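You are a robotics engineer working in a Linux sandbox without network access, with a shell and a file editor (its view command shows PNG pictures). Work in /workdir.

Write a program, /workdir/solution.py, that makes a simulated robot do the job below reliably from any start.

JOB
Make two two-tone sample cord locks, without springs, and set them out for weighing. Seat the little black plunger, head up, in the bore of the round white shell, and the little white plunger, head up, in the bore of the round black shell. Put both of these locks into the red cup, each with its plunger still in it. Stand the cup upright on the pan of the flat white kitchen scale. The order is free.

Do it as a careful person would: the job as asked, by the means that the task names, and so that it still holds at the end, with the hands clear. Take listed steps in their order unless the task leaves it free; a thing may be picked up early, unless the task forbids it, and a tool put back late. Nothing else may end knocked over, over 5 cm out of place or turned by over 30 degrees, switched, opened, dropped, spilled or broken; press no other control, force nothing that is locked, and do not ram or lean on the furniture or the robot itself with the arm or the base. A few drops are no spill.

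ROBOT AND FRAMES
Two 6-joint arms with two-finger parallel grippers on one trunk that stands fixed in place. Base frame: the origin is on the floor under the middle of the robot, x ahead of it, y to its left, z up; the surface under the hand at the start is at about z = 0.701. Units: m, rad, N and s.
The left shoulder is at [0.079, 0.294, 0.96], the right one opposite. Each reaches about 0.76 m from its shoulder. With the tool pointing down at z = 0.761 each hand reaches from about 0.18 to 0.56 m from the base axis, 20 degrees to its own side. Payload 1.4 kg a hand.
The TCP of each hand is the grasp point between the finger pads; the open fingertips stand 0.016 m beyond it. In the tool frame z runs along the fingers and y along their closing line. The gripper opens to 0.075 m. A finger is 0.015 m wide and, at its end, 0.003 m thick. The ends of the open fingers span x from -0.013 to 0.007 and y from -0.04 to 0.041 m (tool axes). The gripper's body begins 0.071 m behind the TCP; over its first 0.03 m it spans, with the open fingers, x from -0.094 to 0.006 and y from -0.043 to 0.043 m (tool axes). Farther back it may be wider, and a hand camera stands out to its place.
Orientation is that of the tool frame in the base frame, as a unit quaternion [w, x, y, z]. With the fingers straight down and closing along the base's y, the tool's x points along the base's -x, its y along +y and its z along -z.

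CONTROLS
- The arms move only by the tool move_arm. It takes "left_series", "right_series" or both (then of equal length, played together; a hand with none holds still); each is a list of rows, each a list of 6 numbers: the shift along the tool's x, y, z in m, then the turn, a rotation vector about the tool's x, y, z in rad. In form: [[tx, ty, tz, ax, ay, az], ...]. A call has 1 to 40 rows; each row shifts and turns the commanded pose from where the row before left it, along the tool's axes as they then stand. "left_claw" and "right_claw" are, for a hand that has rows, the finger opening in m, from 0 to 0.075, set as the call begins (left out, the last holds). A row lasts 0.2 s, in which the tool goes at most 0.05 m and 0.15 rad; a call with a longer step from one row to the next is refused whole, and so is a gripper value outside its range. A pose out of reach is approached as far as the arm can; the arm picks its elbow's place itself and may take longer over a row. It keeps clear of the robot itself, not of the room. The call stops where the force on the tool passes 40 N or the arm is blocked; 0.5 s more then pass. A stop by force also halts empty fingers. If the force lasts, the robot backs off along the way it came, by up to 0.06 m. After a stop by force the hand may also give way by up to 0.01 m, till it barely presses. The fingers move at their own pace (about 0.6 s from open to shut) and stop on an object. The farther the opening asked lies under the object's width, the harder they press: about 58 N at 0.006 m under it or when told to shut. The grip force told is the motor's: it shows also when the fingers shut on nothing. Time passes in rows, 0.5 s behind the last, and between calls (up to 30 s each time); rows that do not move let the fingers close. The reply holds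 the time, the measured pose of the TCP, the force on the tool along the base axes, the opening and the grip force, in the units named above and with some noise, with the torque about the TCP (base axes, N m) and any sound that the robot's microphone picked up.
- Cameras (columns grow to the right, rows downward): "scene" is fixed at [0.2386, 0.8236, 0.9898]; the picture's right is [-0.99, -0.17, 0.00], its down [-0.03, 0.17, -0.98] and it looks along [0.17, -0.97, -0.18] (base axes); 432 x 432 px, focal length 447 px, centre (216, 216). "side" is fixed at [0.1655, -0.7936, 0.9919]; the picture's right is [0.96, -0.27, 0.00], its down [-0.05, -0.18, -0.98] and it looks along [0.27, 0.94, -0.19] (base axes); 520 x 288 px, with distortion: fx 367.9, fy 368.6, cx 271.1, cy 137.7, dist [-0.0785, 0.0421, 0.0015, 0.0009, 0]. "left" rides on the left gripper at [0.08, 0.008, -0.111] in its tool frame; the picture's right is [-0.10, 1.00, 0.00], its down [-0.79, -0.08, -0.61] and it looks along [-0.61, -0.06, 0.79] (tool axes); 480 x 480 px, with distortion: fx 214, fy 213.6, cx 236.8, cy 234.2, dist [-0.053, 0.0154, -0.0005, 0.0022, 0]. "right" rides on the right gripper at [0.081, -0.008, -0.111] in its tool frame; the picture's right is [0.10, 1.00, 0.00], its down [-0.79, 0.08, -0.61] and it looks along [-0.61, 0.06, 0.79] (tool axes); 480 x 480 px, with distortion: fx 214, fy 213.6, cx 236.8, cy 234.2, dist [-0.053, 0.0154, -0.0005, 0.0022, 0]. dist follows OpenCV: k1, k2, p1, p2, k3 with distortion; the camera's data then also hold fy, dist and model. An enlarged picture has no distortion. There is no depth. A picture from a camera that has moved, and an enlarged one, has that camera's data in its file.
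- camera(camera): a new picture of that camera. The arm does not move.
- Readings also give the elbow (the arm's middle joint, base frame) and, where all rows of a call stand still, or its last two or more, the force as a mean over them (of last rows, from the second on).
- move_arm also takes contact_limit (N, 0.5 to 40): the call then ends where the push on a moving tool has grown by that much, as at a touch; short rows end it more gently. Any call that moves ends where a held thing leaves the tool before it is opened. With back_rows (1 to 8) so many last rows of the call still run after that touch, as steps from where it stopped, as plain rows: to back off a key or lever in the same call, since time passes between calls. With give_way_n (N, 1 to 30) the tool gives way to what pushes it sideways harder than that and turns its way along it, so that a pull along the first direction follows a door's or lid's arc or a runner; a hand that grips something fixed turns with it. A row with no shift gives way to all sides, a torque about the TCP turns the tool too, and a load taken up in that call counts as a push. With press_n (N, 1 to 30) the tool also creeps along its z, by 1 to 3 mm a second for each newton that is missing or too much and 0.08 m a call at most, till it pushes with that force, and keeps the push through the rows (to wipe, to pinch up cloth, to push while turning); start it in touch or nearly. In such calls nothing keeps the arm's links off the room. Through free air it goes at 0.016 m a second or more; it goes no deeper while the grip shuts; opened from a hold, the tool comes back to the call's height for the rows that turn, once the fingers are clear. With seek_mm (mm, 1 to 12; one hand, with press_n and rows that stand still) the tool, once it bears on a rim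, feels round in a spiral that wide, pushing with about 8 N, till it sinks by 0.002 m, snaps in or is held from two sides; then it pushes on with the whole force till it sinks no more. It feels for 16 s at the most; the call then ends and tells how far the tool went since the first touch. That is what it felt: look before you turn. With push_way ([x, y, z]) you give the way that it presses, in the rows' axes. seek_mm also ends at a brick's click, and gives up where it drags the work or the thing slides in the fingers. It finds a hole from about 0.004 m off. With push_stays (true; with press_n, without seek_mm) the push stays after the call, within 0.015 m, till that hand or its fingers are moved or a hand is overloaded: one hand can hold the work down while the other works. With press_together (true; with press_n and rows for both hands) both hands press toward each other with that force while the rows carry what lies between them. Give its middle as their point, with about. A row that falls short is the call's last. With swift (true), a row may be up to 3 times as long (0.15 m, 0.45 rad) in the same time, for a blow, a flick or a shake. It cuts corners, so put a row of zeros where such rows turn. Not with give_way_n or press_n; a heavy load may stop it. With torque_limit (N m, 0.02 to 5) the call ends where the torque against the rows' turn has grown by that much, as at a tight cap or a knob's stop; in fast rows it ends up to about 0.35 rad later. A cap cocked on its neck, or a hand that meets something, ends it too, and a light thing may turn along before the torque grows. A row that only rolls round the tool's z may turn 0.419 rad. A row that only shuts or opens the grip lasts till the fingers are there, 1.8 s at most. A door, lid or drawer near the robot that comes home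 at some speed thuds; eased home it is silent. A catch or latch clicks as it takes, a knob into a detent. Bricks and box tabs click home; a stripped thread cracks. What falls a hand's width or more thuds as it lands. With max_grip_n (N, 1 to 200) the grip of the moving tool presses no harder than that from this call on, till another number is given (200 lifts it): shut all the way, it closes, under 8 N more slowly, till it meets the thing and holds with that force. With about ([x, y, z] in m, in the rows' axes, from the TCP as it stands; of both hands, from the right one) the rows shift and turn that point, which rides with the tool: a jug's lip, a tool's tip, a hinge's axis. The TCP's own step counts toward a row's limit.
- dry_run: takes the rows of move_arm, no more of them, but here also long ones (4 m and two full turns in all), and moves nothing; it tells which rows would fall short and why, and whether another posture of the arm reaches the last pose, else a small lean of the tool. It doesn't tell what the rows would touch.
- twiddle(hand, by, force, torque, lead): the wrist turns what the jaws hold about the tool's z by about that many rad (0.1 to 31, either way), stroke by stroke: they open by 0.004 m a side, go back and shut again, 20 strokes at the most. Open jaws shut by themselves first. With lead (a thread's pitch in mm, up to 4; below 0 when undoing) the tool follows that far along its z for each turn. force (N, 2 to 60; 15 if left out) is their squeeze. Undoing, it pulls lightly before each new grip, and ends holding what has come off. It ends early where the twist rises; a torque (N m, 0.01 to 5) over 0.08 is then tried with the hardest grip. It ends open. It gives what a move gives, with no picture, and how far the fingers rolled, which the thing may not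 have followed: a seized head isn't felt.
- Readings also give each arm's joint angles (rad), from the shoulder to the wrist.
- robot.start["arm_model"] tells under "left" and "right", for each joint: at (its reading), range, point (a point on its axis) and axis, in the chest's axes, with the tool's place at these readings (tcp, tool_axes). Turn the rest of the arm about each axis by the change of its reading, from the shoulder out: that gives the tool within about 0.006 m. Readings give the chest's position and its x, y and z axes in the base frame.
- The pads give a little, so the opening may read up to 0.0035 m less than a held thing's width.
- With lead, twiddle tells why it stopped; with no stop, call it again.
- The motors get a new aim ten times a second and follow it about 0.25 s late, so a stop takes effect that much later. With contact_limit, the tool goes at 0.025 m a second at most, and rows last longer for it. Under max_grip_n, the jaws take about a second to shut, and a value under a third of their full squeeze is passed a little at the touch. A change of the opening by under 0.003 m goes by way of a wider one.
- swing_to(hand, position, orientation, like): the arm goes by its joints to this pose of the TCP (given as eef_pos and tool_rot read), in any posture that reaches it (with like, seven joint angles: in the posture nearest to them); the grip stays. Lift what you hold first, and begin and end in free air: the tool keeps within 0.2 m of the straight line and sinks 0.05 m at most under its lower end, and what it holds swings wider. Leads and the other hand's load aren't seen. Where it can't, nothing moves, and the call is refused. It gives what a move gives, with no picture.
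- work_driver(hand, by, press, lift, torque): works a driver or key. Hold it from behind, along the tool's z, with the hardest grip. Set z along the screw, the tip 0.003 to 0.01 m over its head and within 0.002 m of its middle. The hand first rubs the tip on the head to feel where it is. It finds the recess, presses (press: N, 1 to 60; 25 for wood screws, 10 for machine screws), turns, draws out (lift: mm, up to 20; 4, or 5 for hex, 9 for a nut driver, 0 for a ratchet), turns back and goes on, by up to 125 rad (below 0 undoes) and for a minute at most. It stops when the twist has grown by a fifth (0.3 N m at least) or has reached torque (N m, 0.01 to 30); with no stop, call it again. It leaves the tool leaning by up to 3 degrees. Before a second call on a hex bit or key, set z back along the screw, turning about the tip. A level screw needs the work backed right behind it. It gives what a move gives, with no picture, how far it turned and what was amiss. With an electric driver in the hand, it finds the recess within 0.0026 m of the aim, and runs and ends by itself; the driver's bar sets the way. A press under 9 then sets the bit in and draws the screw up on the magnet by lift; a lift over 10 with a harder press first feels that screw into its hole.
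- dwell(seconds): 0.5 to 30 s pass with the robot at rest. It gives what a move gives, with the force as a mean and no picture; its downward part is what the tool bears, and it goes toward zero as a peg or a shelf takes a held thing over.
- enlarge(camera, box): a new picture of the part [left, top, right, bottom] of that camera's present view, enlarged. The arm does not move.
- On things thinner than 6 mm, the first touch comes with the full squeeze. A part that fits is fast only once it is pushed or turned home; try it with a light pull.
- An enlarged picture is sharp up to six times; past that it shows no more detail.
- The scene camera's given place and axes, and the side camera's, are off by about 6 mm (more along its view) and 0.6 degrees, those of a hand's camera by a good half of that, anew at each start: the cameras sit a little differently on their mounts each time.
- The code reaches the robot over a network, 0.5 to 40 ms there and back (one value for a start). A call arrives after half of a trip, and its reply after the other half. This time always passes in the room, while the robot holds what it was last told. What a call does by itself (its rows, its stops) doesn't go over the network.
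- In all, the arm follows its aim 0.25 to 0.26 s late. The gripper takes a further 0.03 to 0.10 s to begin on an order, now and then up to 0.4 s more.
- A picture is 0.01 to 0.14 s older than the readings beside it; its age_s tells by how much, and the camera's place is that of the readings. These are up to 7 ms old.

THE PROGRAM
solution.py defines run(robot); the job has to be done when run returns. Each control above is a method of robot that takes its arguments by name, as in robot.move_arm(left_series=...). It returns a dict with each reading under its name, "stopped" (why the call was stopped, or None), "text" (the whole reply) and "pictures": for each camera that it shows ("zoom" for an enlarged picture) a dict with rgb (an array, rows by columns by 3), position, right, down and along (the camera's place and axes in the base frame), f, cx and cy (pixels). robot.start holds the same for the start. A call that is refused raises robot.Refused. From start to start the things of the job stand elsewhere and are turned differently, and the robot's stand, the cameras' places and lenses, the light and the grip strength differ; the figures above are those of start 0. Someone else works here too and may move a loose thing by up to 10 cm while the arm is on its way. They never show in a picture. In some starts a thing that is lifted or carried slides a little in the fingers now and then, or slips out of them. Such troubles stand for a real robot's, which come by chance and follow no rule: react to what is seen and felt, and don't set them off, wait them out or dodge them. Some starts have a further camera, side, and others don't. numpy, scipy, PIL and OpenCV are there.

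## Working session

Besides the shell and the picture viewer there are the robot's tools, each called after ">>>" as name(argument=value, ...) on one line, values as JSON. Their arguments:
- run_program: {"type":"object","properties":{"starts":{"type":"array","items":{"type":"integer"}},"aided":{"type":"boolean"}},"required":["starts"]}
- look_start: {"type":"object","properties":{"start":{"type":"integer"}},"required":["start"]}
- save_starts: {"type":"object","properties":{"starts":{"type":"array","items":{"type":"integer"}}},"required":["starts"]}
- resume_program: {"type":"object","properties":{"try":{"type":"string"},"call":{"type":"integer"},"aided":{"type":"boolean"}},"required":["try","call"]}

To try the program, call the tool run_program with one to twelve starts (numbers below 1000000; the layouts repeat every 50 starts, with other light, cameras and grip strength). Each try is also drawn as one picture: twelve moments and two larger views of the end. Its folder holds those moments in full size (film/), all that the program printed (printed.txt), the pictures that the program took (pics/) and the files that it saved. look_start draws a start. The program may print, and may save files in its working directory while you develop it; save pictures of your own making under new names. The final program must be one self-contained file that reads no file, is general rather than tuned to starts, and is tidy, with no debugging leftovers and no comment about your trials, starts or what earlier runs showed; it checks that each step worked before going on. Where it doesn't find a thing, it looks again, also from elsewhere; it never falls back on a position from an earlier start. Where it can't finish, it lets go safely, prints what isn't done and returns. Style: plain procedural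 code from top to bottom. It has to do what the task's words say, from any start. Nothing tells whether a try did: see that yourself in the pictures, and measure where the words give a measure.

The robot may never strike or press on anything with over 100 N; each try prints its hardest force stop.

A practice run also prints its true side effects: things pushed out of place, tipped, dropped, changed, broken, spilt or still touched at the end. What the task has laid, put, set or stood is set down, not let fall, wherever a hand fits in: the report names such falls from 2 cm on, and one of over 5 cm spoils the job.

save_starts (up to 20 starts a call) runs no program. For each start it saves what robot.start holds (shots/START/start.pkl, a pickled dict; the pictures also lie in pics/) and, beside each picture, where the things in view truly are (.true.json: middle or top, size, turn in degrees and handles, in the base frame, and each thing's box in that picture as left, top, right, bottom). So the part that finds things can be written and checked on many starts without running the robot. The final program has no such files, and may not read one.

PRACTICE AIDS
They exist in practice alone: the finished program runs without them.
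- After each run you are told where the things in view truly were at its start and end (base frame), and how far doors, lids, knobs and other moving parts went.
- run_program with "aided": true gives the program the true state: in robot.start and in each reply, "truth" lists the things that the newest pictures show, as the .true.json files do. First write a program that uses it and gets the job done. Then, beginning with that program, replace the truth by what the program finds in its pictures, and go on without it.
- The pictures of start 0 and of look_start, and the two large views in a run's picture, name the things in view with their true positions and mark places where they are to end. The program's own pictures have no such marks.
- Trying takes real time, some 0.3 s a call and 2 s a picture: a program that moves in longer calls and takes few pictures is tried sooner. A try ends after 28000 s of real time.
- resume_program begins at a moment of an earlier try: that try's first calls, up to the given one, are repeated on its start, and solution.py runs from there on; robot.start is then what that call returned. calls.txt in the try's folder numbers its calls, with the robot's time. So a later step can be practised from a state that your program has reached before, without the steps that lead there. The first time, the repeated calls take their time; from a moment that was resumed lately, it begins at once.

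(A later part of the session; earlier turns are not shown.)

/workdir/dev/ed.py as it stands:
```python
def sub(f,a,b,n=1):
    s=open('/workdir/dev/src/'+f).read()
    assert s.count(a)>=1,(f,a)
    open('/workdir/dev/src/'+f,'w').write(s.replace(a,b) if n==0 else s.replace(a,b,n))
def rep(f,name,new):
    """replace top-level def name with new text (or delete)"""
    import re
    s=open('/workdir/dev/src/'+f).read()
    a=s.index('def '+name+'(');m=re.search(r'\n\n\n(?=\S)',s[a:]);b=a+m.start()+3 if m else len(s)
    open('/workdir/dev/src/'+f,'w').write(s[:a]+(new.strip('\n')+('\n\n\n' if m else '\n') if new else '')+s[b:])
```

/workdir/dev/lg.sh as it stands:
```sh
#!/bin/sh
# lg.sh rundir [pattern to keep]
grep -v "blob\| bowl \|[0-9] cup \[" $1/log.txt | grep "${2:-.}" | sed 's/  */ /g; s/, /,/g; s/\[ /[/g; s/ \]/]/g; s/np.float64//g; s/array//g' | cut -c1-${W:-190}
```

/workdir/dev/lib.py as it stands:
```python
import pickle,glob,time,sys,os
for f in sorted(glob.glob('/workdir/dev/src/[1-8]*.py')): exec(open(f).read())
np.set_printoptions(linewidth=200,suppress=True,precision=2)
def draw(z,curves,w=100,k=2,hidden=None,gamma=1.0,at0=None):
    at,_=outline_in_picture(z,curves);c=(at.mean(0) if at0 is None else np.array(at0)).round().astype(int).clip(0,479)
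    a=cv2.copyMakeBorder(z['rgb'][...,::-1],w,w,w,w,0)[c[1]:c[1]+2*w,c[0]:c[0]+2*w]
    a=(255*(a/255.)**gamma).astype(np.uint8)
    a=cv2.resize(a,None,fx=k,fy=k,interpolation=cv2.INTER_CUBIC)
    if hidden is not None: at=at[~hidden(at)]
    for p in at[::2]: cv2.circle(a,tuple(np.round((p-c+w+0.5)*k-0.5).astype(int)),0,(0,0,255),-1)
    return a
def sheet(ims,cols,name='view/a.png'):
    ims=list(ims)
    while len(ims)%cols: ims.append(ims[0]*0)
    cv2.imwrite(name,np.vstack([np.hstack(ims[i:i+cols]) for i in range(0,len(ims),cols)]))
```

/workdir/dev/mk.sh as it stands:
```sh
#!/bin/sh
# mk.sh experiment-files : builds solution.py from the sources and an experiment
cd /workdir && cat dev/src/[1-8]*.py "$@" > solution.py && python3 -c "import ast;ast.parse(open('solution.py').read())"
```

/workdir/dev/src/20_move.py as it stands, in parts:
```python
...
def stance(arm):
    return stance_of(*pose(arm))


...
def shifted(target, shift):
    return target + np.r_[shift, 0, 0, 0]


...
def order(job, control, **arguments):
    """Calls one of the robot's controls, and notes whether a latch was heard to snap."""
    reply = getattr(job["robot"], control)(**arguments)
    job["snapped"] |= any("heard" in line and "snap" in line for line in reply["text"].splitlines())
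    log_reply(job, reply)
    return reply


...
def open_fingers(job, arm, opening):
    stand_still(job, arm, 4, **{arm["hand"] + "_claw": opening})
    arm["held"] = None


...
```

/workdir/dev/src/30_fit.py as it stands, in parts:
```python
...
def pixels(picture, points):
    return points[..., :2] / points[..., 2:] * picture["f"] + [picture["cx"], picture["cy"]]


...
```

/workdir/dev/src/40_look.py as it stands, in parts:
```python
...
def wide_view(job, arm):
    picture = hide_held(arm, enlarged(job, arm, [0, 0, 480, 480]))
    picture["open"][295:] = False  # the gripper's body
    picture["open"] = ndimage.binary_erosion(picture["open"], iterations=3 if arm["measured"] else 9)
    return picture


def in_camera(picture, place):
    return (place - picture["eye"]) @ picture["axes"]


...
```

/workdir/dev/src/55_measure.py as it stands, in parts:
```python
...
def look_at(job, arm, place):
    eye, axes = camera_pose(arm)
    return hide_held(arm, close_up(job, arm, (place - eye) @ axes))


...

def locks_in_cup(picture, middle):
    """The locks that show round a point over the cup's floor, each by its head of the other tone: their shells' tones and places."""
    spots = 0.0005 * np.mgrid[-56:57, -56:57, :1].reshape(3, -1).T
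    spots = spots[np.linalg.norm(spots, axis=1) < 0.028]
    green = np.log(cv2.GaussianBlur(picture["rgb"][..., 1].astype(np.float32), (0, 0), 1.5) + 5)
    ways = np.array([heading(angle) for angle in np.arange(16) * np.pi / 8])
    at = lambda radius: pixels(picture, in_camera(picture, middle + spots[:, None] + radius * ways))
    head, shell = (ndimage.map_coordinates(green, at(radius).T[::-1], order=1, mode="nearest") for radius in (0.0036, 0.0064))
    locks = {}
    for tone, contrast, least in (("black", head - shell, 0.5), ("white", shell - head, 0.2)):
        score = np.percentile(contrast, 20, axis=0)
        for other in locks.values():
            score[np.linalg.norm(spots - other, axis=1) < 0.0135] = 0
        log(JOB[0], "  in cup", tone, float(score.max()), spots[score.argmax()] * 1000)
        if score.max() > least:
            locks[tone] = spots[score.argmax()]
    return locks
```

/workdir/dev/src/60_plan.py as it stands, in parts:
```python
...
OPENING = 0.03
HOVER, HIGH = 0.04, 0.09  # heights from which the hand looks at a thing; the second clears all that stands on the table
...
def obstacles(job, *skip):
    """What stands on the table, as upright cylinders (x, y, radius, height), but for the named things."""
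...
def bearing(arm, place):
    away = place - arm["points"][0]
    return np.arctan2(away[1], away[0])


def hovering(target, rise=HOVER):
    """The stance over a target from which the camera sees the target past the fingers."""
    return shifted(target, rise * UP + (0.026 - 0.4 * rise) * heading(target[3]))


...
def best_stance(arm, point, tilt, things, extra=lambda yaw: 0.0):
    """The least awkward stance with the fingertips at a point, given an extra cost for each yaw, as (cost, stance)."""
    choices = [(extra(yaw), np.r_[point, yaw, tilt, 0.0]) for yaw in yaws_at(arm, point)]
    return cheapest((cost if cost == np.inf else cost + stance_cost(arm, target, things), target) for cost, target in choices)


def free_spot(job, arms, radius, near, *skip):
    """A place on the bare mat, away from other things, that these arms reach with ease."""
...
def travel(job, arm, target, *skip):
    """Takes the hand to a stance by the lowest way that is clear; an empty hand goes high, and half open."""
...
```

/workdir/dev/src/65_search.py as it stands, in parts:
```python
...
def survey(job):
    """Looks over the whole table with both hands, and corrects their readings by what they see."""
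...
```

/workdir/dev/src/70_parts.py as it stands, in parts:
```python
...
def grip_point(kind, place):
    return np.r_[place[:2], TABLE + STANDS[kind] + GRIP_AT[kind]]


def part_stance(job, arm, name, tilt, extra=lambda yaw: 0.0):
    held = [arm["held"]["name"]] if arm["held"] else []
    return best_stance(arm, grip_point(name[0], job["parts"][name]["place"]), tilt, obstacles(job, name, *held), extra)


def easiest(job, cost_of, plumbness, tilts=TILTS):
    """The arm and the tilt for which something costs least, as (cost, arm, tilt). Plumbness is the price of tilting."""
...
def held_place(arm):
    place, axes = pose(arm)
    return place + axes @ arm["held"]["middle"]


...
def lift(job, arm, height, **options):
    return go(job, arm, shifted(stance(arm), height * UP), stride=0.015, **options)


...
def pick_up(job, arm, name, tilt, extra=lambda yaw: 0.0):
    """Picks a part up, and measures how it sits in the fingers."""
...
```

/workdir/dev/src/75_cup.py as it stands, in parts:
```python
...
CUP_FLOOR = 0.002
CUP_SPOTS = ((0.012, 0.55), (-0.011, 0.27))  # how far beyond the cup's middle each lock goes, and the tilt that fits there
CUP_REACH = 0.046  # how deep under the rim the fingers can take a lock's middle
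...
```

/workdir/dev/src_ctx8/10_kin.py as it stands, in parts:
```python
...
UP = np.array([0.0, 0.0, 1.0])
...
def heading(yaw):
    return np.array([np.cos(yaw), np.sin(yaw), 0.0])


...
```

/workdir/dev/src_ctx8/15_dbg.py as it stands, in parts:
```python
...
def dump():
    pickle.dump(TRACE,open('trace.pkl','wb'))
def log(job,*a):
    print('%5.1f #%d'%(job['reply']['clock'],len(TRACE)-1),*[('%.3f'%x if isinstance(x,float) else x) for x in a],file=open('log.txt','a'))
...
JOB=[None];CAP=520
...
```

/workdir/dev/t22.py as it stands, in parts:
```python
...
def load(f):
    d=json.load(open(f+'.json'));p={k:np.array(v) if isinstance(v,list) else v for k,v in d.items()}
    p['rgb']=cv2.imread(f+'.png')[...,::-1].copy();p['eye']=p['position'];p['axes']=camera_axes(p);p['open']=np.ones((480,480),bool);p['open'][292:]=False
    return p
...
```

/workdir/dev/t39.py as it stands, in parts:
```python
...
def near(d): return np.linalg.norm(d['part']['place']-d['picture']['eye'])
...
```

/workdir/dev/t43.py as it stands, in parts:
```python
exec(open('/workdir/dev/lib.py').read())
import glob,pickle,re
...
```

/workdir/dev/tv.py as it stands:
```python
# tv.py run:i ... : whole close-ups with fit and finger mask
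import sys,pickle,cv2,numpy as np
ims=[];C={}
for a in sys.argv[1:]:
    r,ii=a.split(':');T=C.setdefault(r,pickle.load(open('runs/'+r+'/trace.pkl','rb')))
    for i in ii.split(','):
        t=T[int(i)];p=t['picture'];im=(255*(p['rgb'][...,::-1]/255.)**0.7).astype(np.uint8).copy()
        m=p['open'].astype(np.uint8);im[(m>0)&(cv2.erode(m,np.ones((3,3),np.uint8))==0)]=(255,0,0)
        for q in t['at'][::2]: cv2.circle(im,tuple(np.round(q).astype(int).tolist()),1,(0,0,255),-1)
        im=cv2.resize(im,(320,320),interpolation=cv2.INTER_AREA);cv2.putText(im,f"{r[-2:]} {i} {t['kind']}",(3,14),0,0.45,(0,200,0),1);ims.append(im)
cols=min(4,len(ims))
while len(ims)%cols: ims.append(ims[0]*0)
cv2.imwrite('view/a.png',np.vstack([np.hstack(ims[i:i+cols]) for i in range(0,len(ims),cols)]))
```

```bash
cd /workdir; for s in 21 23 24 25 26 28 29 30 32; do echo "== $s: $(grep -o "SHIFT\|SEAT\|FILL\|PUSH\|MOVE CUP\|MOVED\|SEARCH\|STOP\|NO WAY\|NO CUP\|LOST\|STUCK\|OVER\|grip\|HAND" runs/048_start$s/log.txt | sort | uniq -c | awk '{printf "%s%s:%s ",$2,$3,$1}')"; grep "depth\|in cup" runs/048_start$s/log.txt | sed 's/  */ /g' | cut -d' ' -f3- | tr '\n' ';'; echo; done
```

```text
== 21: FILL:2 HAND:2 MOVECUP:1 OVER:2 PUSH:2 SEAT:5 SHIFT:1 grip:5 
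depth [ 0.9 -1.5 -45.9];depth [ 1. -0.5 -45.7];in cup black 1.613 [16. -1.5 0. ];in cup white 0.450 [-11.5 3. 0. ];
== 23: FILL:2 HAND:2 MOVECUP:1 OVER:2 PUSH:2 SEAT:6 SHIFT:1 grip:5 
depth [ 2.5 -0.4 -43. ];depth [ 0.1 1.6 -46.4];in cup black 1.494 [16.5 -3.5 0. ];in cup white 0.343 [-6.5 3.5 0. ];
== 24: FILL:2 HAND:1 MOVECUP:1 OVER:2 PUSH:2 SEAT:4 grip:4 
depth [ 2.3 0.5 -43.6];depth [ 2.4 0. -46. ];in cup black 1.484 [19. 1.5 0. ];in cup white 0.440 [-3. 1.5 0. ];
== 25: FILL:2 HAND:2 MOVECUP:1 OVER:2 PUSH:2 SEAT:5 SHIFT:1 grip:5 
depth [ 2. 1. -44.5];depth [ 2.1 0.8 -45.3];in cup black 1.556 [18. -1.5 0. ];in cup white 0.430 [-5.5 3. 0. ];
== 26: FILL:2 HAND:2 MOVECUP:1 OVER:2 PUSH:2 SEAT:6 SHIFT:2 grip:6 
depth [ 1.3 0.7 -45.5];depth [ 0.6 -0.5 -44.6];in cup black 1.475 [18. -2.5 0. ];in cup white 0.405 [-3.5 1.5 0. ];
== 28: FILL:2 HAND:2 MOVECUP:1 OVER:2 PUSH:2 SEAT:7 SHIFT:1 grip:5 
depth [ 1.4 1.4 -44.5];depth [ 1. -0.1 -45.6];in cup black 1.355 [20. -4.5 0. ];in cup white 0.392 [-2. 6.5 0. ];
== 29: FILL:2 HAND:2 MOVECUP:1 OVER:2 PUSH:2 SEARCH:1 SEAT:5 SHIFT:1 grip:5 
depth [ -1.1 0.2 -45.1];depth [ 0.3 1.1 -44.2];in cup black 1.579 [16.5 -1. 0. ];in cup white 0.156 [-27.5 4.5 0. ];in cup black 1.522 [16. -0.5 0. ];in cup white 0.075 [-27.5 4. 0. ];
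== 30: FILL:2 HAND:1 MOVECUP:1 OVER:3 PUSH:2 SEAT:4 grip:4 
depth [ 0.6 2.1 -44.4];depth [ 2. 1. -43.8];in cup black 1.592 [17.5 -3.5 0. ];in cup white 0.410 [-7. 3.5 0. ];
== 32: FILL:2 HAND:2 MOVECUP:1 OVER:4 PUSH:2 SEAT:5 SHIFT:1 grip:5 
depth [ 2. 0.4 -44.7];depth [ 0.6 -0.4 -45.6];in cup black 1.392 [18.5 -5.5 0. ];in cup white 0.381 [-8.5 2. 0. ];
```

```bash
cd /workdir; cat > dev/t45.py <<'E'
exec(open('/workdir/dev/lib.py').read())
ims=[]
for r in sorted(glob.glob('runs/04[568]*/peer.pkl')):
    p,mid,up=pickle.load(open(r,'rb'))
    c=pixels(p,in_camera(p,mid));s=0.045*p['f']/in_camera(p,mid)[2]
    M=np.array([[s/100,0,c[0]-s],[0,s/100,c[1]-s]])
    im=cv2.warpAffine(p['rgb'][...,::-1].copy(),M,(200,200),flags=cv2.WARP_INVERSE_MAP|cv2.INTER_LINEAR)
    cv2.putText(im,r[5:8]+' '+r.split('start')[1].split('/')[0],(3,14),0,0.45,(0,255,0),1);ims.append(im)
sheet(ims,7)
E
python3 dev/t45.py
```

```text
(no output)
```

View /workdir/view/a.png

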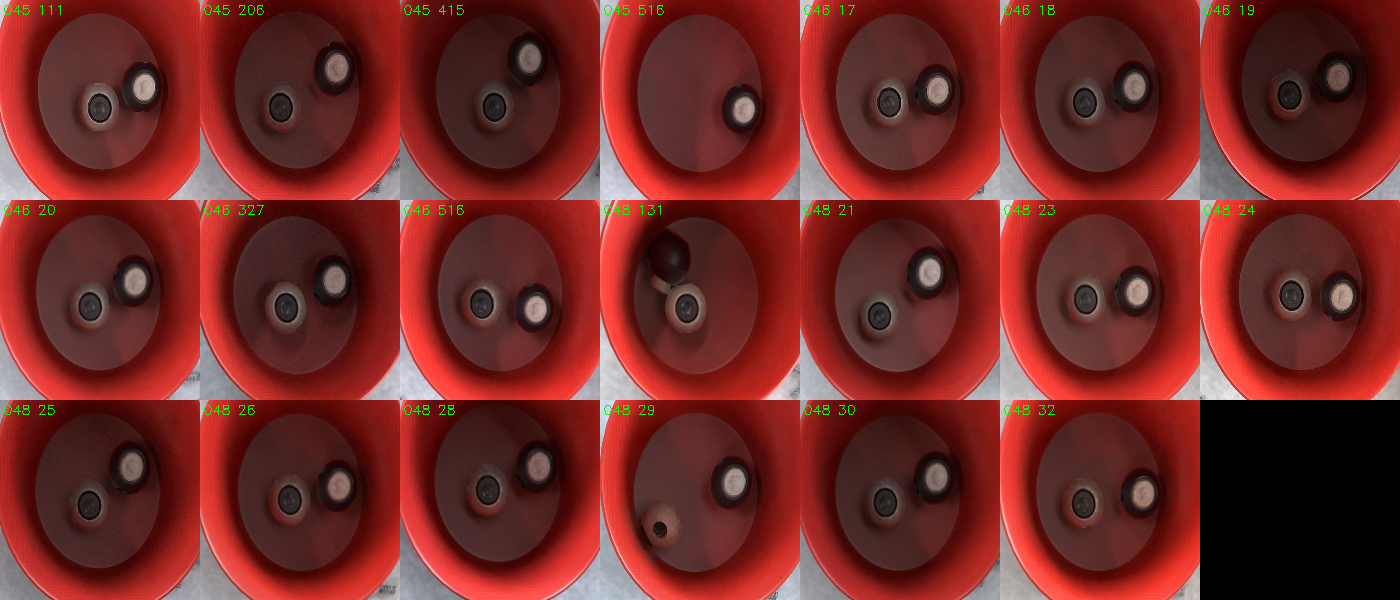

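```bash
cd /workdir; cat > dev/t46.py <<'E'
exec(open('/workdir/dev/lib.py').read())
for r in sorted(glob.glob('runs/04[568]*/peer.pkl')):
    picture,middle,up=pickle.load(open(r,'rb'))
    spots = 0.0005 * np.mgrid[-56:57, -56:57, :1].reshape(3, -1).T
    spots = spots[np.linalg.norm(spots, axis=1) < 0.028]
    green = np.log(cv2.GaussianBlur(picture["rgb"][..., 1].astype(np.float32), (0, 0), 1.5) + 5)
    ways = np.array([heading(angle) for angle in np.arange(16) * np.pi / 8])
    at = lambda radius: pixels(picture, in_camera(picture, middle + spots[:, None] + radius * ways))
    head, shell, inner, floor = (ndimage.map_coordinates(green, at(radius).T[::-1], order=1, mode="nearest") for radius in (0.0036, 0.0064,0.007,0.0108))
    locks={};o=[]
    for tone, contrast, least in (("black", head - shell, 0.5), ("white", shell - head, 0.2),("b2",floor-inner,0.2),("w2",inner-floor,0.1)):
        score = np.percentile(contrast, 20 if len(tone)>2 else 30, axis=0)
        for other in locks.values():
            score[np.linalg.norm(spots - other, axis=1) < 0.0135] = 0
        o.append('%s %.2f'%(tone,score.max()))
        if score.max() > least and len(tone)>2: locks[tone] = spots[score.argmax()]
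    print(r[5:-9],*o)
E
python3 dev/t46.py
```

```text
045_start111 black 1.48 white 0.49 b2 0.14 w2 0.09
045_start206 black 1.62 white 0.39 b2 0.14 w2 0.11
045_start415 black 1.79 white 0.47 b2 0.20 w2 0.13
045_start516 black 1.55 white 0.06 b2 0.12 w2 0.11
046_start17 black 1.49 white 0.36 b2 0.20 w2 0.12
046_start18 black 1.51 white 0.37 b2 0.19 w2 0.09
046_start19 black 1.55 white 0.42 b2 0.20 w2 0.18
046_start20 black 1.44 white 0.42 b2 0.17 w2 0.14
046_start327 black 1.61 white 0.68 b2 0.17 w2 0.11
046_start516 black 1.49 white 0.37 b2 0.14 w2 0.15
048_start131 black 0.39 white 0.68 b2 0.70 w2 0.07
048_start21 black 1.61 white 0.45 b2 0.19 w2 0.12
048_start23 black 1.49 white 0.34 b2 0.15 w2 0.11
048_start24 black 1.48 white 0.44 b2 0.14 w2 0.12
048_start25 black 1.56 white 0.43 b2 0.22 w2 0.12
048_start26 black 1.48 white 0.41 b2 0.14 w2 0.15
048_start28 black 1.36 white 0.39 b2 0.18 w2 0.16
048_start29 black 1.52 white 0.08 b2 0.32 w2 0.26
048_start30 black 1.59 white 0.41 b2 0.19 w2 0.13
048_start32 black 1.39 white 0.38 b2 0.23 w2 0.08
```

```bash
cd /workdir/dev; python3 - <<'E'
exec(open('ed.py').read())
rep('55_measure.py','locks_in_cup','''
def locks_in_cup(picture, middle):
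    """The locks that show round a point over the cup's floor, by their shells' tones, and their places from that point.

    An upright lock shows by its head against its shell, one on its side by its shell against the floor."""
    spots = 0.0005 * np.mgrid[-56:57, -56:57, :1].reshape(3, -1).T
    spots = spots[np.linalg.norm(spots, axis=1) < 0.028]
    green = np.log(cv2.GaussianBlur(picture["rgb"][..., 1].astype(np.float32), (0, 0), 1.5) + 5)
    ways = np.array([heading(angle) for angle in np.arange(16) * np.pi / 8])
    at = lambda radius: pixels(picture, in_camera(picture, middle + spots[:, None] + radius * ways))
    head, shell, floor = (ndimage.map_coordinates(green, at(radius).T[::-1], order=1, mode="nearest") for radius in (0.0036, 0.0066, 0.0108))
    locks = {}
    for tone, contrast, least in (("black", head - shell, 0.5), ("white", shell - head, 0.2), ("black", floor - shell, 0.45), ("white", shell - floor, 0.2)):
        score = np.percentile(contrast, 25, axis=0)
        for other in locks.values():
            score[np.linalg.norm(spots - other, axis=1) < 0.0135] = 0
        log(JOB[0], "  in cup", tone, float(score.max()), spots[score.argmax()] * 1000)
        if score.max() > least:
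            locks.setdefault(tone, spots[score.argmax()])
    return locks
''')
sub('15_dbg.py','CAP=520','CAP=900')
sub('75_cup.py','((0.012, 0.55), (-0.011, 0.27))','((0.012, 0.55), (-0.01, 0.21))')
E
cd ..; python3 - <<'E'
exec(open('/workdir/dev/lib.py').read())
def log(j,*a): print('%.2f'%a[2],end=' ')
for r in sorted(glob.glob('runs/04[568]*/peer.pkl')):
    picture,middle,up=pickle.load(open(r,'rb'));print(r[5:-9],list(locks_in_cup(picture,middle)))
import json
for t in json.load(open(sorted(glob.glob('shots/0/pics/*left.true.json'))[0]))['things'][:2] if isinstance(json.load(open(sorted(glob.glob('shots/0/pics/*left.true.json'))[0])),dict) and 'things' in json.load(open(sorted(glob.glob('shots/0/pics/*left.true.json'))[0])) else json.load(open(sorted(glob.glob('shots/0/pics/*left.true.json'))[0]))[:2]: print(t)
E
```

```text
1.71 0.50 0.15 0.09 045_start111 ['black', 'white']
1.80 0.43 0.14 0.10 045_start206 ['black', 'white']
1.93 0.46 0.20 0.07 045_start415 ['black', 'white']
1.67 0.07 0.12 0.10 045_start516 ['black']
1.68 0.45 0.20 0.10 046_start17 ['black', 'white']
1.69 0.43 0.25 0.08 046_start18 ['black', 'white']
1.81 0.52 0.15 0.17 046_start19 ['black', 'white']
1.67 0.42 0.15 0.08 046_start20 ['black', 'white']
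1.84 0.67 0.18 0.09 046_start327 ['black', 'white']
1.71 0.40 0.13 0.14 046_start516 ['black', 'white']
0.45 0.69 0.57 0.06 048_start131 ['white', 'black']
1.73 0.48 0.19 0.08 048_start21 ['black', 'white']
1.66 0.37 0.12 0.09 048_start23 ['black', 'white']
1.69 0.48 0.14 0.10 048_start24 ['black', 'white']
1.78 0.45 0.20 0.11 048_start25 ['black', 'white']
1.67 0.43 0.13 0.10 048_start26 ['black', 'white']
1.59 0.43 0.11 0.14 048_start28 ['black', 'white']
1.66 0.11 0.26 0.26 048_start29 ['black', 'white']
1.76 0.43 0.19 0.11 048_start30 ['black', 'white']
1.60 0.45 0.10 0.08 048_start32 ['black', 'white']
{'name': 'cord lock plunger', 'centre': [0.312, -0.017, 0.709], 'size': [0.01, 0.01, 0.015], 'yaw': -18.0, 'tilt': 0, 'foot_top_z': [0.701, 0.716], 'box': [99, 120, 109, 129]}
{'name': 'shell bore', 'top': [0.344, 0.056, 0.702], 'size': [0.006, 0.006], 'yaw': -69.0}
```

```bash
cd /workdir; cat > dev/exp_e.py <<'E'


def true_of(job,arm,kind,near):
    T=[t for t in order(job,'camera',camera=arm['hand'])['truth'] if t['name']=='cord lock '+kind]
    return min(T,key=lambda t:np.linalg.norm(np.array(t['centre'])[:2]-near[:2]),default=None)


def do_job(job):
    survey(job)
    D=[];rng=np.random.default_rng(int(1e4*abs(job['arms'][0]['q'][0])))
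    for name in [("plunger","black"),("plunger","white"),("shell","black"),("shell","white")]:
        for attempt in range(2):
            if name not in job['parts']: break
            cost,arm,tilt=easiest(job,lambda arm,tilt:part_stance(job,arm,name,tilt)[0],12)
            if cost==np.inf or not pick_up(job,arm,name,tilt): break
            spot=free_spot(job,[arm],0.03,held_place(arm),name)
            _,target=best_stance(arm,grip_point(name[0],spot),tilt,obstacles(job,name))
            h=rng.uniform(0.02,0.05)
            travel(job,arm,shifted(target,h*UP)+[0,0,0,0,attempt*(0.6 if name[0]=='plunger' else 0.85),0],name)
            open_fingers(job,arm,OPENING);lift(job,arm,0.03)
            t=true_of(job,arm,name[0],spot)
            print(name,attempt,round(h,3),t and ((1000*(np.array(t['centre'])-spot)).round(),t['tilt'],t['yaw']))
            if t is None: break
            job['parts'][name].update(place=np.array(t['centre']),near=None)
            if t['tilt']>20:
                for k,(rise,tl,dy) in enumerate([(0.19,0,0),(HIGH,0,0),(HOVER,0,0),(HOVER,0.2,1.0),(HOVER,-0.45,-1.0)]):
                    p=job['parts'][name]['place']
                    tg=np.r_[grip_point(name[0],p),bearing(arm,p)+dy,tl,0]
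                    if not travel(job,arm,hovering(tg,rise) if k else shifted(tg,0.19*UP-0.05*heading(tg[3]))): continue
                    pic=look_at(job,arm,p);wide=wide_view(job,arm) if k<2 else None
                    D.append(dict(name=name,picture=pic,wide=wide,truth=t,k=k,stance=stance(arm)))
                break
    pickle.dump(D,open('drop.pkl','wb'))
E
dev/mk.sh dev/exp_e.py
```

```text
(no output)
```

>>> run_program(starts=[33,34,35,36,516], aided=true)

```text
start 33: the program ran to its end; ended at 300 s after 274 calls; force stops 0; side effects: none; picture: runs/049_start33/film.png
truly, at the start (base frame, m): cord lock plunger middle [0.279, -0.102, 0.709], turned -125.0 degrees; shell bore top [0.373, 0.105, 0.702], turned 20.0 degrees; cord lock plunger middle [0.373, -0.036, 0.709], turned 96.0 degrees; shell bore top [0.25, 0.025, 0.702], turned 92.0 degrees; cord lock shell middle [0.25, 0.025, 0.709], turned 92.0 degrees; red cup for rejects middle [0.46, 0.14, 0.734], turned -90.0 degrees; cord lock shell middle [0.373, 0.105, 0.709], turned 20.0 degrees; kitchen scale pan top [0.658, 0.11, 0.719], turned -90.0 degrees; captive push button middle [0.459, 0.301, 0.724], slid to -0.0 (shut 0.0, open 0.003); cord lock middle [0.458, 0.279, 0.718], turned 20.0 degrees; cord lock middle [0.473, 0.259, 0.718], turned -3.0 degrees; cord lock middle [0.459, 0.301, 0.717], turned -157.0 degrees; cord lock middle [0.463, 0.326, 0.718], turned 151.0 degrees; cord lock middle [0.491, 0.259, 0.718], turned -14.0 degrees; cord lock middle [0.489, 0.298, 0.718], turned 122.0 degrees; cord lock middle [0.482, 0.324, 0.718], turned 180.0 degrees
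truly, at the end (base frame, m): cord lock plunger middle [0.339, -0.114, 0.706], turned 150.0 degrees; shell bore top [0.337, 0.21, 0.702], turned 46.0 degrees; cord lock plunger middle [0.359, -0.028, 0.706], turned 146.0 degrees; shell bore top [0.332, 0.04, 0.702], turned 38.0 degrees; cord lock shell middle [0.332, 0.04, 0.709], turned 38.0 degrees; red cup for rejects middle [0.46, 0.14, 0.734], turned -90.0 degrees; cord lock shell middle [0.337, 0.21, 0.709], turned 46.0 degrees; kitchen scale pan top [0.658, 0.11, 0.719], turned -90.0 degrees; cord lock middle [0.463, 0.326, 0.718], turned 151.0 degrees; cord lock middle [0.477, 0.348, 0.718], turned -66.0 degrees; captive push button middle [0.48, 0.331, 0.716], slid to -0.0 (shut 0.0, open 0.003); cord lock middle [0.482, 0.324, 0.718], turned 180.0 degrees; captive push button middle [0.5, 0.333, 0.724], slid to -0.0 (shut 0.0, open 0.003); captive push button middle [0.493, 0.303, 0.722], slid to -0.0 (shut 0.0, open 0.003); cord lock middle [0.5, 0.333, 0.717], turned 16.0 degrees; cord lock middle [0.489, 0.298, 0.718], turned 122.0 degrees
truly, parts that move: captive push button slides from 0 (shut) to 3 (open) mm: -0 at the start, -0 to -0 on the way, -0 at the end; kitchen scale tare button slides from 0 (shut) to 2 (open) mm: -0 at the start, -0 to -0 on the way, -0 at the end
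('plunger', 'black') 0 0.028 (array([14.,  3.,  8.]), 0, -126.0)
('plunger', 'black') 1 0.045 (array([ 9., -4.,  5.]), 89, 150.0)
('plunger', 'white') 0 0.038 (array([11., -3.,  8.]), 0, 103.0)
('plunger', 'white') 1 0.029 (array([ 9., -8.,  5.]), 89, 146.0)
('shell', 'black') 0 0.032 (array([13., -7.,  8.]), 0, 41.0)
('shell', 'black') 1 0.023 (array([12., -0.,  8.]), 0, 38.0)
('shell', 'white') 0 0.05 (array([7., 1., 8.]), 0, 52.0)
('shell', 'white') 1 0.04 (array([17., 20.,  8.]), 0, 46.0)
Not done: the white plunger was not heard to latch in the black shell.
Not done: the lock with the black shell is not seen in the cup.
Not done: the black plunger was not heard to latch in the white shell.
Not done: the lock with the white shell is not seen in the cup.
Not done: the cup is not seen to stand on the scale's pan.

start 34: the program ran to its end; ended at 308 s after 291 calls; force stops 0; side effects: none; picture: runs/049_start34/film.png
truly, at the start (base frame, m): cord lock plunger middle [0.289, -0.034, 0.709], turned 107.0 degrees; shell bore top [0.238, 0.095, 0.702], turned -38.0 degrees; cord lock plunger middle [0.333, -0.149, 0.709], turned 6.0 degrees; shell bore top [0.37, 0.208, 0.702], turned -78.0 degrees; cord lock shell middle [0.37, 0.208, 0.709], turned -78.0 degrees; red cup for rejects middle [0.46, 0.14, 0.734], turned -90.0 degrees; cord lock shell middle [0.238, 0.095, 0.709], turned -38.0 degrees; kitchen scale pan top [0.658, 0.11, 0.719], turned -90.0 degrees; captive push button middle [0.459, 0.3, 0.724], slid to -0.0 (shut 0.0, open 0.003); cord lock middle [0.458, 0.279, 0.718], turned 20.0 degrees; cord lock middle [0.459, 0.3, 0.717], turned -157.0 degrees; cord lock middle [0.473, 0.259, 0.718], turned -3.0 degrees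; captive push button middle [0.472, 0.267, 0.716], slid to -0.0 (shut 0.0, open 0.003); cord lock middle [0.463, 0.326, 0.718], turned 151.0 degrees; captive push button middle [0.46, 0.333, 0.717], slid to -0.0 (shut 0.0, open 0.003); cord lock middle [0.491, 0.259, 0.718], turned -14.0 degrees
truly, at the end (base frame, m): cord lock plunger middle [0.326, 0.053, 0.706], turned 48.0 degrees; shell bore top [0.341, 0.113, 0.702], turned -17.0 degrees; cord lock plunger middle [0.338, -0.038, 0.706], turned -52.0 degrees; shell bore top [0.322, 0.171, 0.702], turned 23.0 degrees; cord lock shell middle [0.322, 0.171, 0.709], turned 23.0 degrees; red cup for rejects middle [0.46, 0.14, 0.734], turned -90.0 degrees; cord lock shell middle [0.341, 0.113, 0.709], turned -17.0 degrees; kitchen scale pan top [0.658, 0.11, 0.719], turned -90.0 degrees; captive push button middle [0.46, 0.333, 0.717], slid to -0.0 (shut 0.0, open 0.003); captive push button middle [0.459, 0.3, 0.724], slid to -0.0 (shut 0.0, open 0.003); cord lock middle [0.463, 0.326, 0.718], turned 151.0 degrees; cord lock middle [0.477, 0.348, 0.718], turned -66.0 degrees; cord lock middle [0.459, 0.3, 0.717], turned -157.0 degrees; captive push button middle [0.48, 0.331, 0.716], slid to -0.0 (shut 0.0, open 0.003); cord lock middle [0.458, 0.279, 0.718], turned 20.0 degrees; cord lock middle [0.482, 0.324, 0.718], turned 180.0 degrees
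truly, parts that move: captive push button slides from 0 (shut) to 3 (open) mm: -0 at the start, -0 to -0 on the way, -0 at the end; kitchen scale tare button slides from 0 (shut) to 2 (open) mm: -0 at the start, -0 to -0 on the way, -0 at the end
('plunger', 'black') 0 0.036 (array([-20.,   9.,   8.]), 0, 120.0)
('plunger', 'black') 1 0.025 (array([-24.,  13.,   5.]), 89, 48.0)
('plunger', 'white') 0 0.026 (array([-15.,   3.,   8.]), 0, -15.0)
('plunger', 'white') 1 0.035 (array([-22.,   2.,   5.]), 89, -52.0)
('shell', 'black') 0 0.035 (array([-21.,   6.,   8.]), 0, 24.0)
('shell', 'black') 1 0.045 (array([-8.,  1.,  8.]), 0, 23.0)
('shell', 'white') 0 0.043 (array([-19.,   8.,   8.]), 0, -24.0)
('shell', 'white') 1 0.041 (array([-19.,   3.,   8.]), 0, -17.0)
Not done: the white plunger was not heard to latch in the black shell.
Not done: the lock with the black shell is not seen in the cup.
Not done: the black plunger was not heard to latch in the white shell.
Not done: the lock with the white shell is not seen in the cup.
Not done: the cup is not seen to stand on the scale's pan.

start 35: the program ran to its end; ended at 285 s after 254 calls; force stops 0; side effects: none; picture: runs/049_start35/film.png
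truly, at the start (base frame, m): cord lock plunger middle [0.337, -0.123, 0.709], turned 119.0 degrees; shell bore top [0.388, 0.296, 0.702], turned 12.0 degrees; cord lock plunger middle [0.311, -0.082, 0.709], turned 119.0 degrees; shell bore top [0.352, 0.05, 0.702], turned -35.0 degrees; cord lock shell middle [0.352, 0.05, 0.709], turned -35.0 degrees; red cup for rejects middle [0.51, 0.14, 0.734], turned -90.0 degrees; cord lock shell middle [0.388, 0.296, 0.709], turned 12.0 degrees; kitchen scale pan top [0.708, 0.11, 0.719], turned -90.0 degrees; captive push button middle [0.509, 0.3, 0.724], slid to -0.0 (shut 0.0, open 0.003); cord lock middle [0.508, 0.279, 0.718], turned 20.0 degrees; cord lock middle [0.523, 0.259, 0.718], turned -3.0 degrees; cord lock middle [0.509, 0.3, 0.717], turned -157.0 degrees; cord lock middle [0.513, 0.326, 0.718], turned 151.0 degrees; cord lock middle [0.541, 0.259, 0.718], turned -14.0 degrees; cord lock middle [0.539, 0.298, 0.718], turned 122.0 degrees; cord lock middle [0.532, 0.324, 0.718], turned 180.0 degrees
truly, at the end (base frame, m): cord lock plunger middle [0.394, -0.048, 0.706], turned -53.0 degrees; shell bore top [0.357, 0.207, 0.702], turned 86.0 degrees; cord lock plunger middle [0.318, -0.121, 0.706], turned 125.0 degrees; shell bore top [0.359, 0.115, 0.702], turned -33.0 degrees; cord lock shell middle [0.359, 0.115, 0.709], turned -33.0 degrees; red cup for rejects middle [0.51, 0.14, 0.734], turned -90.0 degrees; cord lock shell middle [0.357, 0.207, 0.709], turned 86.0 degrees; kitchen scale pan top [0.708, 0.11, 0.719], turned -90.0 degrees; cord lock middle [0.513, 0.326, 0.718], turned 151.0 degrees; cord lock middle [0.527, 0.348, 0.718], turned -66.0 degrees; cord lock middle [0.509, 0.3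, 0.717], turned -157.0 degrees; cord lock middle [0.508, 0.279, 0.718], turned 20.0 degrees; cord lock middle [0.532, 0.324, 0.718], turned 180.0 degrees; cord lock middle [0.539, 0.298, 0.718], turned 122.0 degrees; cord lock middle [0.55, 0.333, 0.717], turned 16.0 degrees; cord lock middle [0.523, 0.259, 0.718], turned -3.0 degrees
truly, parts that move: captive push button slides from 0 (shut) to 3 (open) mm: -0 at the start, -0 to -0 on the way, -0 at the end; kitchen scale tare button slides from 0 (shut) to 2 (open) mm: -0 at the start, -0 to -0 on the way, -0 at the end
('plunger', 'black') 0 0.025 (array([-3., -7.,  8.]), 0, -116.0)
('plunger', 'black') 1 0.044 (array([-6., -8.,  5.]), 89, -53.0)
('plunger', 'white') 0 0.04 (array([-3., -4.,  8.]), 0, 110.0)
('plunger', 'white') 1 0.032 (array([-12., -11.,   5.]), 89, 125.0)
('shell', 'black') 0 0.027 (array([-2., -4.,  8.]), 0, -34.0)
('shell', 'black') 1 0.034 (array([-1., -5.,  8.]), 0, -33.0)
('shell', 'white') 0 0.049 (array([-3., -3.,  8.]), 0, 89.0)
('shell', 'white') 1 0.033 (array([-3., -3.,  8.]), 0, 86.0)
Not done: the white plunger was not heard to latch in the black shell.
Not done: the lock with the black shell is not seen in the cup.
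Not done: the black plunger was not heard to latch in the white shell.
Not done: the lock with the white shell is not seen in the cup.
Not done: the cup is not seen to stand on the scale's pan.

start 36: the program ran to its end; ended at 230 s after 210 calls; force stops 0; side effects: none; picture: runs/049_start36/film.png
truly, at the start (base frame, m): cord lock plunger middle [0.301, -0.019, 0.709], turned 45.0 degrees; shell bore top [0.34, 0.072, 0.702], turned -59.0 degrees; cord lock plunger middle [0.227, -0.116, 0.709], turned 89.0 degrees; shell bore top [0.385, -0.024, 0.702], turned 132.0 degrees; cord lock shell middle [0.385, -0.024, 0.709], turned 132.0 degrees; red cup for rejects middle [0.46, 0.14, 0.734], turned -90.0 degrees; cord lock shell middle [0.34, 0.072, 0.709], turned -59.0 degrees; kitchen scale pan top [0.658, 0.11, 0.719], turned -90.0 degrees; cord lock middle [0.458, 0.279, 0.718], turned 20.0 degrees; captive push button middle [0.459, 0.3, 0.724], slid to -0.0 (shut 0.0, open 0.003); cord lock middle [0.473, 0.259, 0.718], turned -3.0 degrees; cord lock middle [0.459, 0.3, 0.717], turned -157.0 degrees; cord lock middle [0.491, 0.259, 0.718], turned -14.0 degrees; cord lock middle [0.463, 0.326, 0.718], turned 151.0 degrees; cord lock middle [0.489, 0.298, 0.718], turned 122.0 degrees; cord lock middle [0.482, 0.324, 0.718], turned 180.0 degrees
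truly, at the end (base frame, m): cord lock plunger middle [0.329, 0.191, 0.706], turned 65.0 degrees; shell bore top [0.348, 0.045, 0.702], turned -63.0 degrees; cord lock plunger middle [0.335, -0.13, 0.706], turned 128.0 degrees; shell bore top [0.354, -0.043, 0.716], turned 115.0 degrees; cord lock shell middle [0.354, -0.043, 0.709], turned 115.0 degrees; red cup for rejects middle [0.46, 0.14, 0.734], turned -90.0 degrees; cord lock shell middle [0.348, 0.045, 0.709], turned -63.0 degrees; kitchen scale pan top [0.658, 0.11, 0.719], turned -90.0 degrees; cord lock middle [0.463, 0.326, 0.718], turned 151.0 degrees; cord lock middle [0.477, 0.348, 0.718], turned -66.0 degrees; cord lock middle [0.459, 0.3, 0.717], turned -157.0 degrees; cord lock middle [0.458, 0.279, 0.718], turned 20.0 degrees; cord lock middle [0.482, 0.324, 0.718], turned 180.0 degrees; cord lock middle [0.5, 0.333, 0.717], turned 16.0 degrees; cord lock middle [0.489, 0.298, 0.718], turned 122.0 degrees; cord lock middle [0.511, 0.356, 0.718], turned -26.0 degrees
truly, parts that move: captive push button slides from 0 (shut) to 3 (open) mm: -0 at the start, -0 to -0 on the way, -0 at the end; kitchen scale tare button slides from 0 (shut) to 2 (open) mm: -0 at the start, -0 to -0 on the way, -0 at the end
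('plunger', 'black') 0 0.021 (array([ 4., -2.,  8.]), 0, 77.0)
('plunger', 'black') 1 0.022 (array([-1.,  1.,  5.]), 89, 65.0)
('shell', 'white') 0 0.045 (array([ 1., -0.,  8.]), 0, -69.0)
('shell', 'white') 1 0.028 (array([ 8., -5.,  8.]), 0, -63.0)
Not done: the white plunger was not heard to latch in the black shell.
Not done: the lock with the black shell is not seen in the cup.
Not done: the black plunger was not heard to latch in the white shell.
Not done: the lock with the white shell is not seen in the cup.
Not done: the cup is not seen to stand on the scale's pan.

start 516: the program ran to its end; ended at 246 s after 223 calls; force stops 0; side effects: none; picture: runs/049_start516/film.png
truly, at the start (base frame, m): cord lock plunger middle [0.352, -0.087, 0.709], turned 111.0 degrees; shell bore top [0.282, 0.296, 0.702], turned 45.0 degrees; cord lock plunger middle [0.339, 0.126, 0.709], turned 121.0 degrees; shell bore top [0.336, 0.253, 0.702], turned 66.0 degrees; cord lock shell middle [0.336, 0.253, 0.709], turned 66.0 degrees; red cup for rejects middle [0.46, 0.19, 0.734], turned -90.0 degrees; cord lock shell middle [0.282, 0.296, 0.709], turned 45.0 degrees; kitchen scale pan top [0.658, 0.16, 0.719], turned -90.0 degrees; captive push button middle [0.459, 0.35, 0.724], slid to -0.0 (shut 0.0, open 0.003); cord lock middle [0.463, 0.376, 0.718], turned 151.0 degrees; cord lock middle [0.459, 0.35, 0.717], turned -157.0 degrees; cord lock middle [0.477, 0.398, 0.718], turned -66.0 degrees; cord lock middle [0.458, 0.329, 0.718], turned 20.0 degrees; cord lock middle [0.482, 0.374, 0.718], turned 180.0 degrees; captive push button middle [0.5, 0.383, 0.724], slid to -0.0 (shut 0.0, open 0.003); cord lock middle [0.489, 0.348,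 0.718], turned 122.0 degrees
truly, at the end (base frame, m): cord lock plunger middle [0.34, -0.006, 0.706], turned 50.0 degrees; shell bore top [0.338, 0.252, 0.702], turned -16.0 degrees; cord lock plunger middle [0.34, 0.085, 0.706], turned 56.0 degrees; shell bore top [0.327, 0.163, 0.702], turned 39.0 degrees; cord lock shell middle [0.327, 0.163, 0.709], turned 39.0 degrees; red cup for rejects middle [0.46, 0.19, 0.734], turned -90.0 degrees; cord lock shell middle [0.338, 0.252, 0.709], turned -16.0 degrees; kitchen scale pan top [0.658, 0.16, 0.719], turned -90.0 degrees; cord lock middle [0.463, 0.376, 0.718], turned 151.0 degrees; cord lock middle [0.459, 0.35, 0.717], turned -157.0 degrees; cord lock middle [0.458, 0.329, 0.718], turned 20.0 degrees; cord lock middle [0.477, 0.398, 0.718], turned -66.0 degrees; cord lock middle [0.482, 0.374, 0.718], turned 180.0 degrees; captive push button middle [0.5, 0.383, 0.724], slid to -0.0 (shut 0.0, open 0.003); captive push button middle [0.493, 0.353, 0.722], slid to -0.0 (shut 0.0, open 0.003); cord lock middle [0.473, 0.309, 0.718], turned -3.0 degrees
truly, parts that move: captive push button slides from 0 (shut) to 3 (open) mm: -0 at the start, -0 to -0 on the way, -0 at the end; kitchen scale tare button slides from 0 (shut) to 2 (open) mm: -0 at the start, -0 to -0 on the way, -0 at the end
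('plunger', 'black') 0 0.039 (array([ 0., -6.,  5.]), 89, 50.0)
('plunger', 'white') 0 0.022 (array([ 0., 15.,  5.]), 89, 56.0)
('shell', 'black') 0 0.048 (array([3., 4., 8.]), 0, 48.0)
('shell', 'black') 1 0.022 (array([7., 3., 8.]), 0, 39.0)
('shell', 'white') 0 0.045 (array([5., 2., 8.]), 0, -16.0)
('shell', 'white') 1 0.028 (array([8., 2., 8.]), 0, -16.0)
Not done: the white plunger was not heard to latch in the black shell.
Not done: the lock with the black shell is not seen in the cup.
Not done: the black plunger was not heard to latch in the white shell.
Not done: the lock with the white shell is not seen in the cup.
Not done: the cup is not seen to stand on the scale's pan.
```

```bash
cd /workdir; W=200 dev/lg.sh runs/049_start36 | grep -v "hole\|scale" | sed -n 1,200p | awk '$1>85 && $1<190' | cut -c1-200
```

```text
 86.1 #42 grip 8.700
 88.7 #42 TRUTH lifted pl[334,188,729]/3 pl[227,-116,709]/0 sh[385,-24,709]/0 re[460,140,734]/0 sh[340,72,709]/0
 88.7 #43 held [0.18 0. 15.36] [-0.29 0.52 15.17 -3.17] 0.811
125.4 #43 HAND right [0.33 -0.09 0.7] [([2.2,2.6,-0.5]),([2.1,2.6,-0.5]),([2.1,2.7,-0.9])]
125.4 #43 over right ('plunger','white') 0.090 0.303 [0.23 -0.12 0.71 1.41 0. 0.]
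128.2 #44 over right ('plunger','white') 0.040 0.565 [0.23 -0.12 0.71 1.43 0. 0.]
130.7 #45 miss [8.47 0.14 38.19] [0.07 -2.17 56.96] 0.849
132.0 #46 miss [1.99 -0.45 8.57] [0.01 -4.14 56.85] 0.821
132.9 #47 miss [-1.13 0.09 0.83] [0.56 -3.9 56.86] 0.743
134.9 #48 miss [-0.64 -0.09 -1.97] [0.15 -4.92 56.79] 0.757
136.1 #49 miss [-1.4 0.25 1.01] [0.07 -4.59 56.82] 0.805
139.0 #49 grip 8.700
141.7 #49 TRUTH lifted pl[329,191,706]/89 pl[233,-112,731]/13 sh[385,-24,709]/0 re[460,140,734]/0 sh[340,72,709]/0
141.7 #50 held [1.28 0. 19.47] [0.53 -0.6 18.48 3.29] 0.475
141.7 #50 over right ('shell','black') 0.090 0.120 [0.39 -0.03 0.71 0.7 0.1 0.]
145.2 #51 over right ('shell','black') 0.040 0.098 [0.39 -0.03 0.71 0.69 0.1 0.]
147.9 #52 miss [10.78 -0.92 39.58] [-1. -1.67 56.97] 0.757
149.4 #53 miss [7.07 -0.36 14.85] [1.24 1.13 56.98] 0.543
150.7 #54 miss [7.72 -0.02 11.02] [-0.83 3.04 56.91] 0.534
151.8 #55 miss [12.32 -0.18 9.2] [0.78 -1.21 56.98] 0.610
161.0 #56 over left ('shell','white') 0.090 0.000 [0.34 0.07 0.71 -0.68 0. 0.]
164.6 #58 over left ('shell','white') 0.040 0.000 [0.34 0.07 0.71 -0.69 0. 0.]
167.2 #59 miss [10.66 -1.14 45.63] [-0.77 1.7 56.97] 0.923
168.6 #60 miss [2.5 0.69 8.36] [-1.49 1.61 56.96] 0.864
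169.4 #61 miss [0.83 0.64 0.25] [-1.66 1.56 56.95] 0.794
170.9 #62 miss [-0.23 0.25 -0.15] [-1.41 1.71 56.96] 0.795
173.4 #62 grip 18.200
176.0 #62 TRUTH lifted pl[329,191,706]/89 pl[305,-397,946]/8 sh[354,-43,709]/180 re[460,140,734]/0 sh[338,74,728]/1
176.0 #63 held [-0.96 0. 12.99] [0.44 0.01 13.32 0.] 0.873
181.8 #63 over left ('shell','white') 0.090 0.007 [0.31 0.01 0.71 -0.86 0. 0.]
183.2 #65 over left ('shell','white') 0.040 0.013 [0.31 0.01 0.71 -0.86 0. 0.]
186.6 #66 miss [11.22 -2.04 45.34] [-0.42 1.88 56.97] 0.905
187.9 #67 miss [1.76 0.28 8.2] [-1.27 2.05 56.95] 0.881
188.8 #68 miss [-1.77 0.31 -0.51] [-1.19 2.03 56.95] 0.776
```

View /workdir/runs/049_start36/film.png

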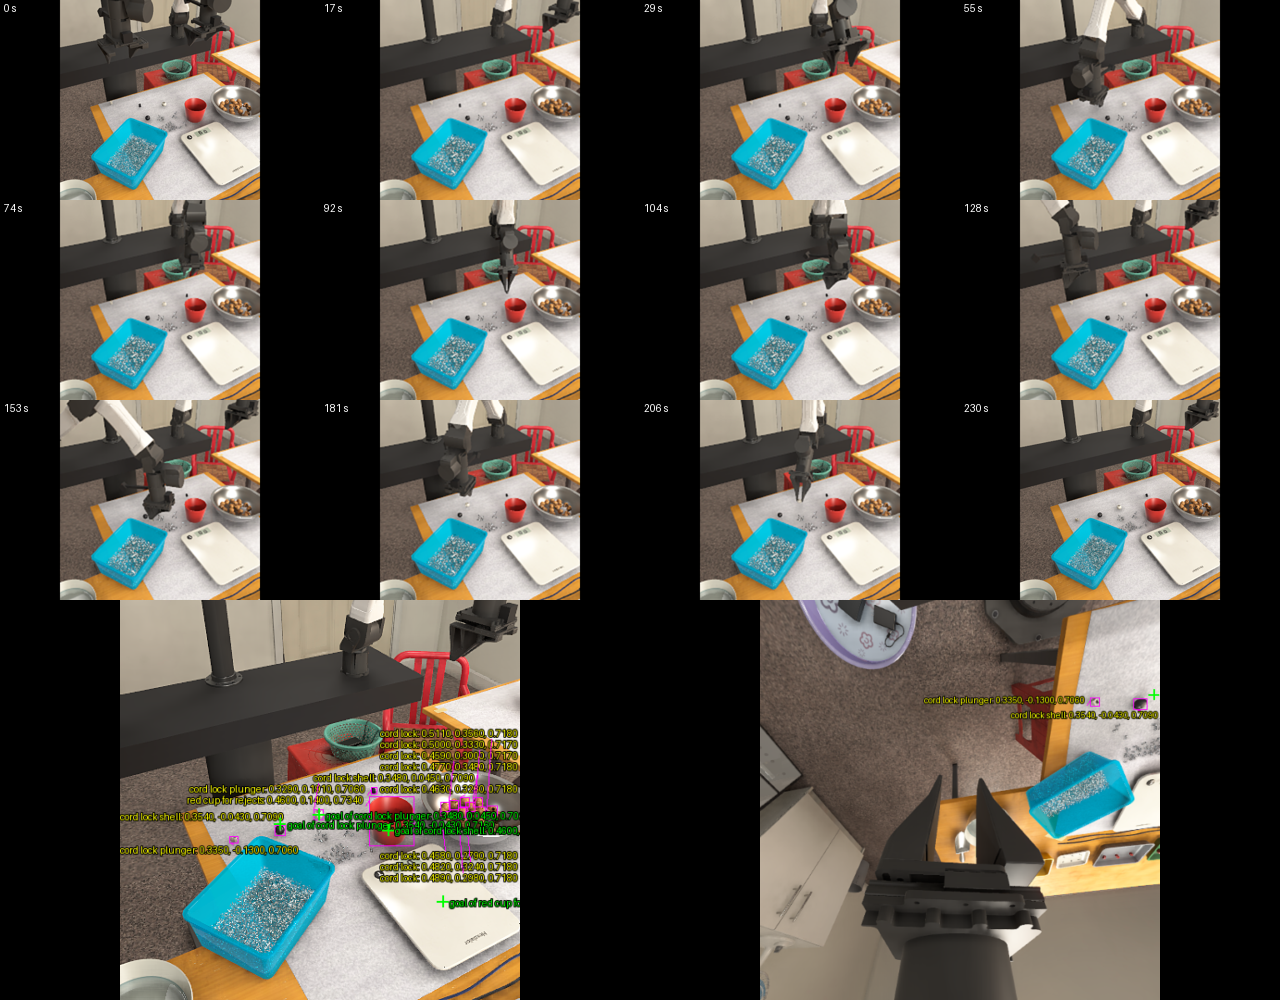

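```bash
cd /workdir; python3 dev/tv.py 049_start36:47,48,49,50; cp view/a.png view/b.png; cat > dev/t47.py <<'E'
exec(open('/workdir/dev/lib.py').read())
ims=[]
for r in sorted(glob.glob('runs/049*/drop.pkl')):
    for d in pickle.load(open(r,'rb')):
        p=d['picture'];c=in_camera(p,np.array(d['truth']['centre']))
        at=pixels(p,c);s=0.02*p['f']/c[2]
        M=np.array([[s/75,0,at[0]-s],[0,s/75,at[1]-s]])
        im=cv2.warpAffine(p['rgb'][...,::-1].copy(),M,(150,150),flags=cv2.WARP_INVERSE_MAP|cv2.INTER_LINEAR)
        cv2.putText(im,'%s %d y%d'%(r.split('start')[1].split('/')[0],d['k'],d['truth']['yaw']),(3,12),0,0.4,(0,160,0),1);ims.append(im)
sheet(ims,10)
E
python3 dev/t47.py
```

```text
(no output)
```

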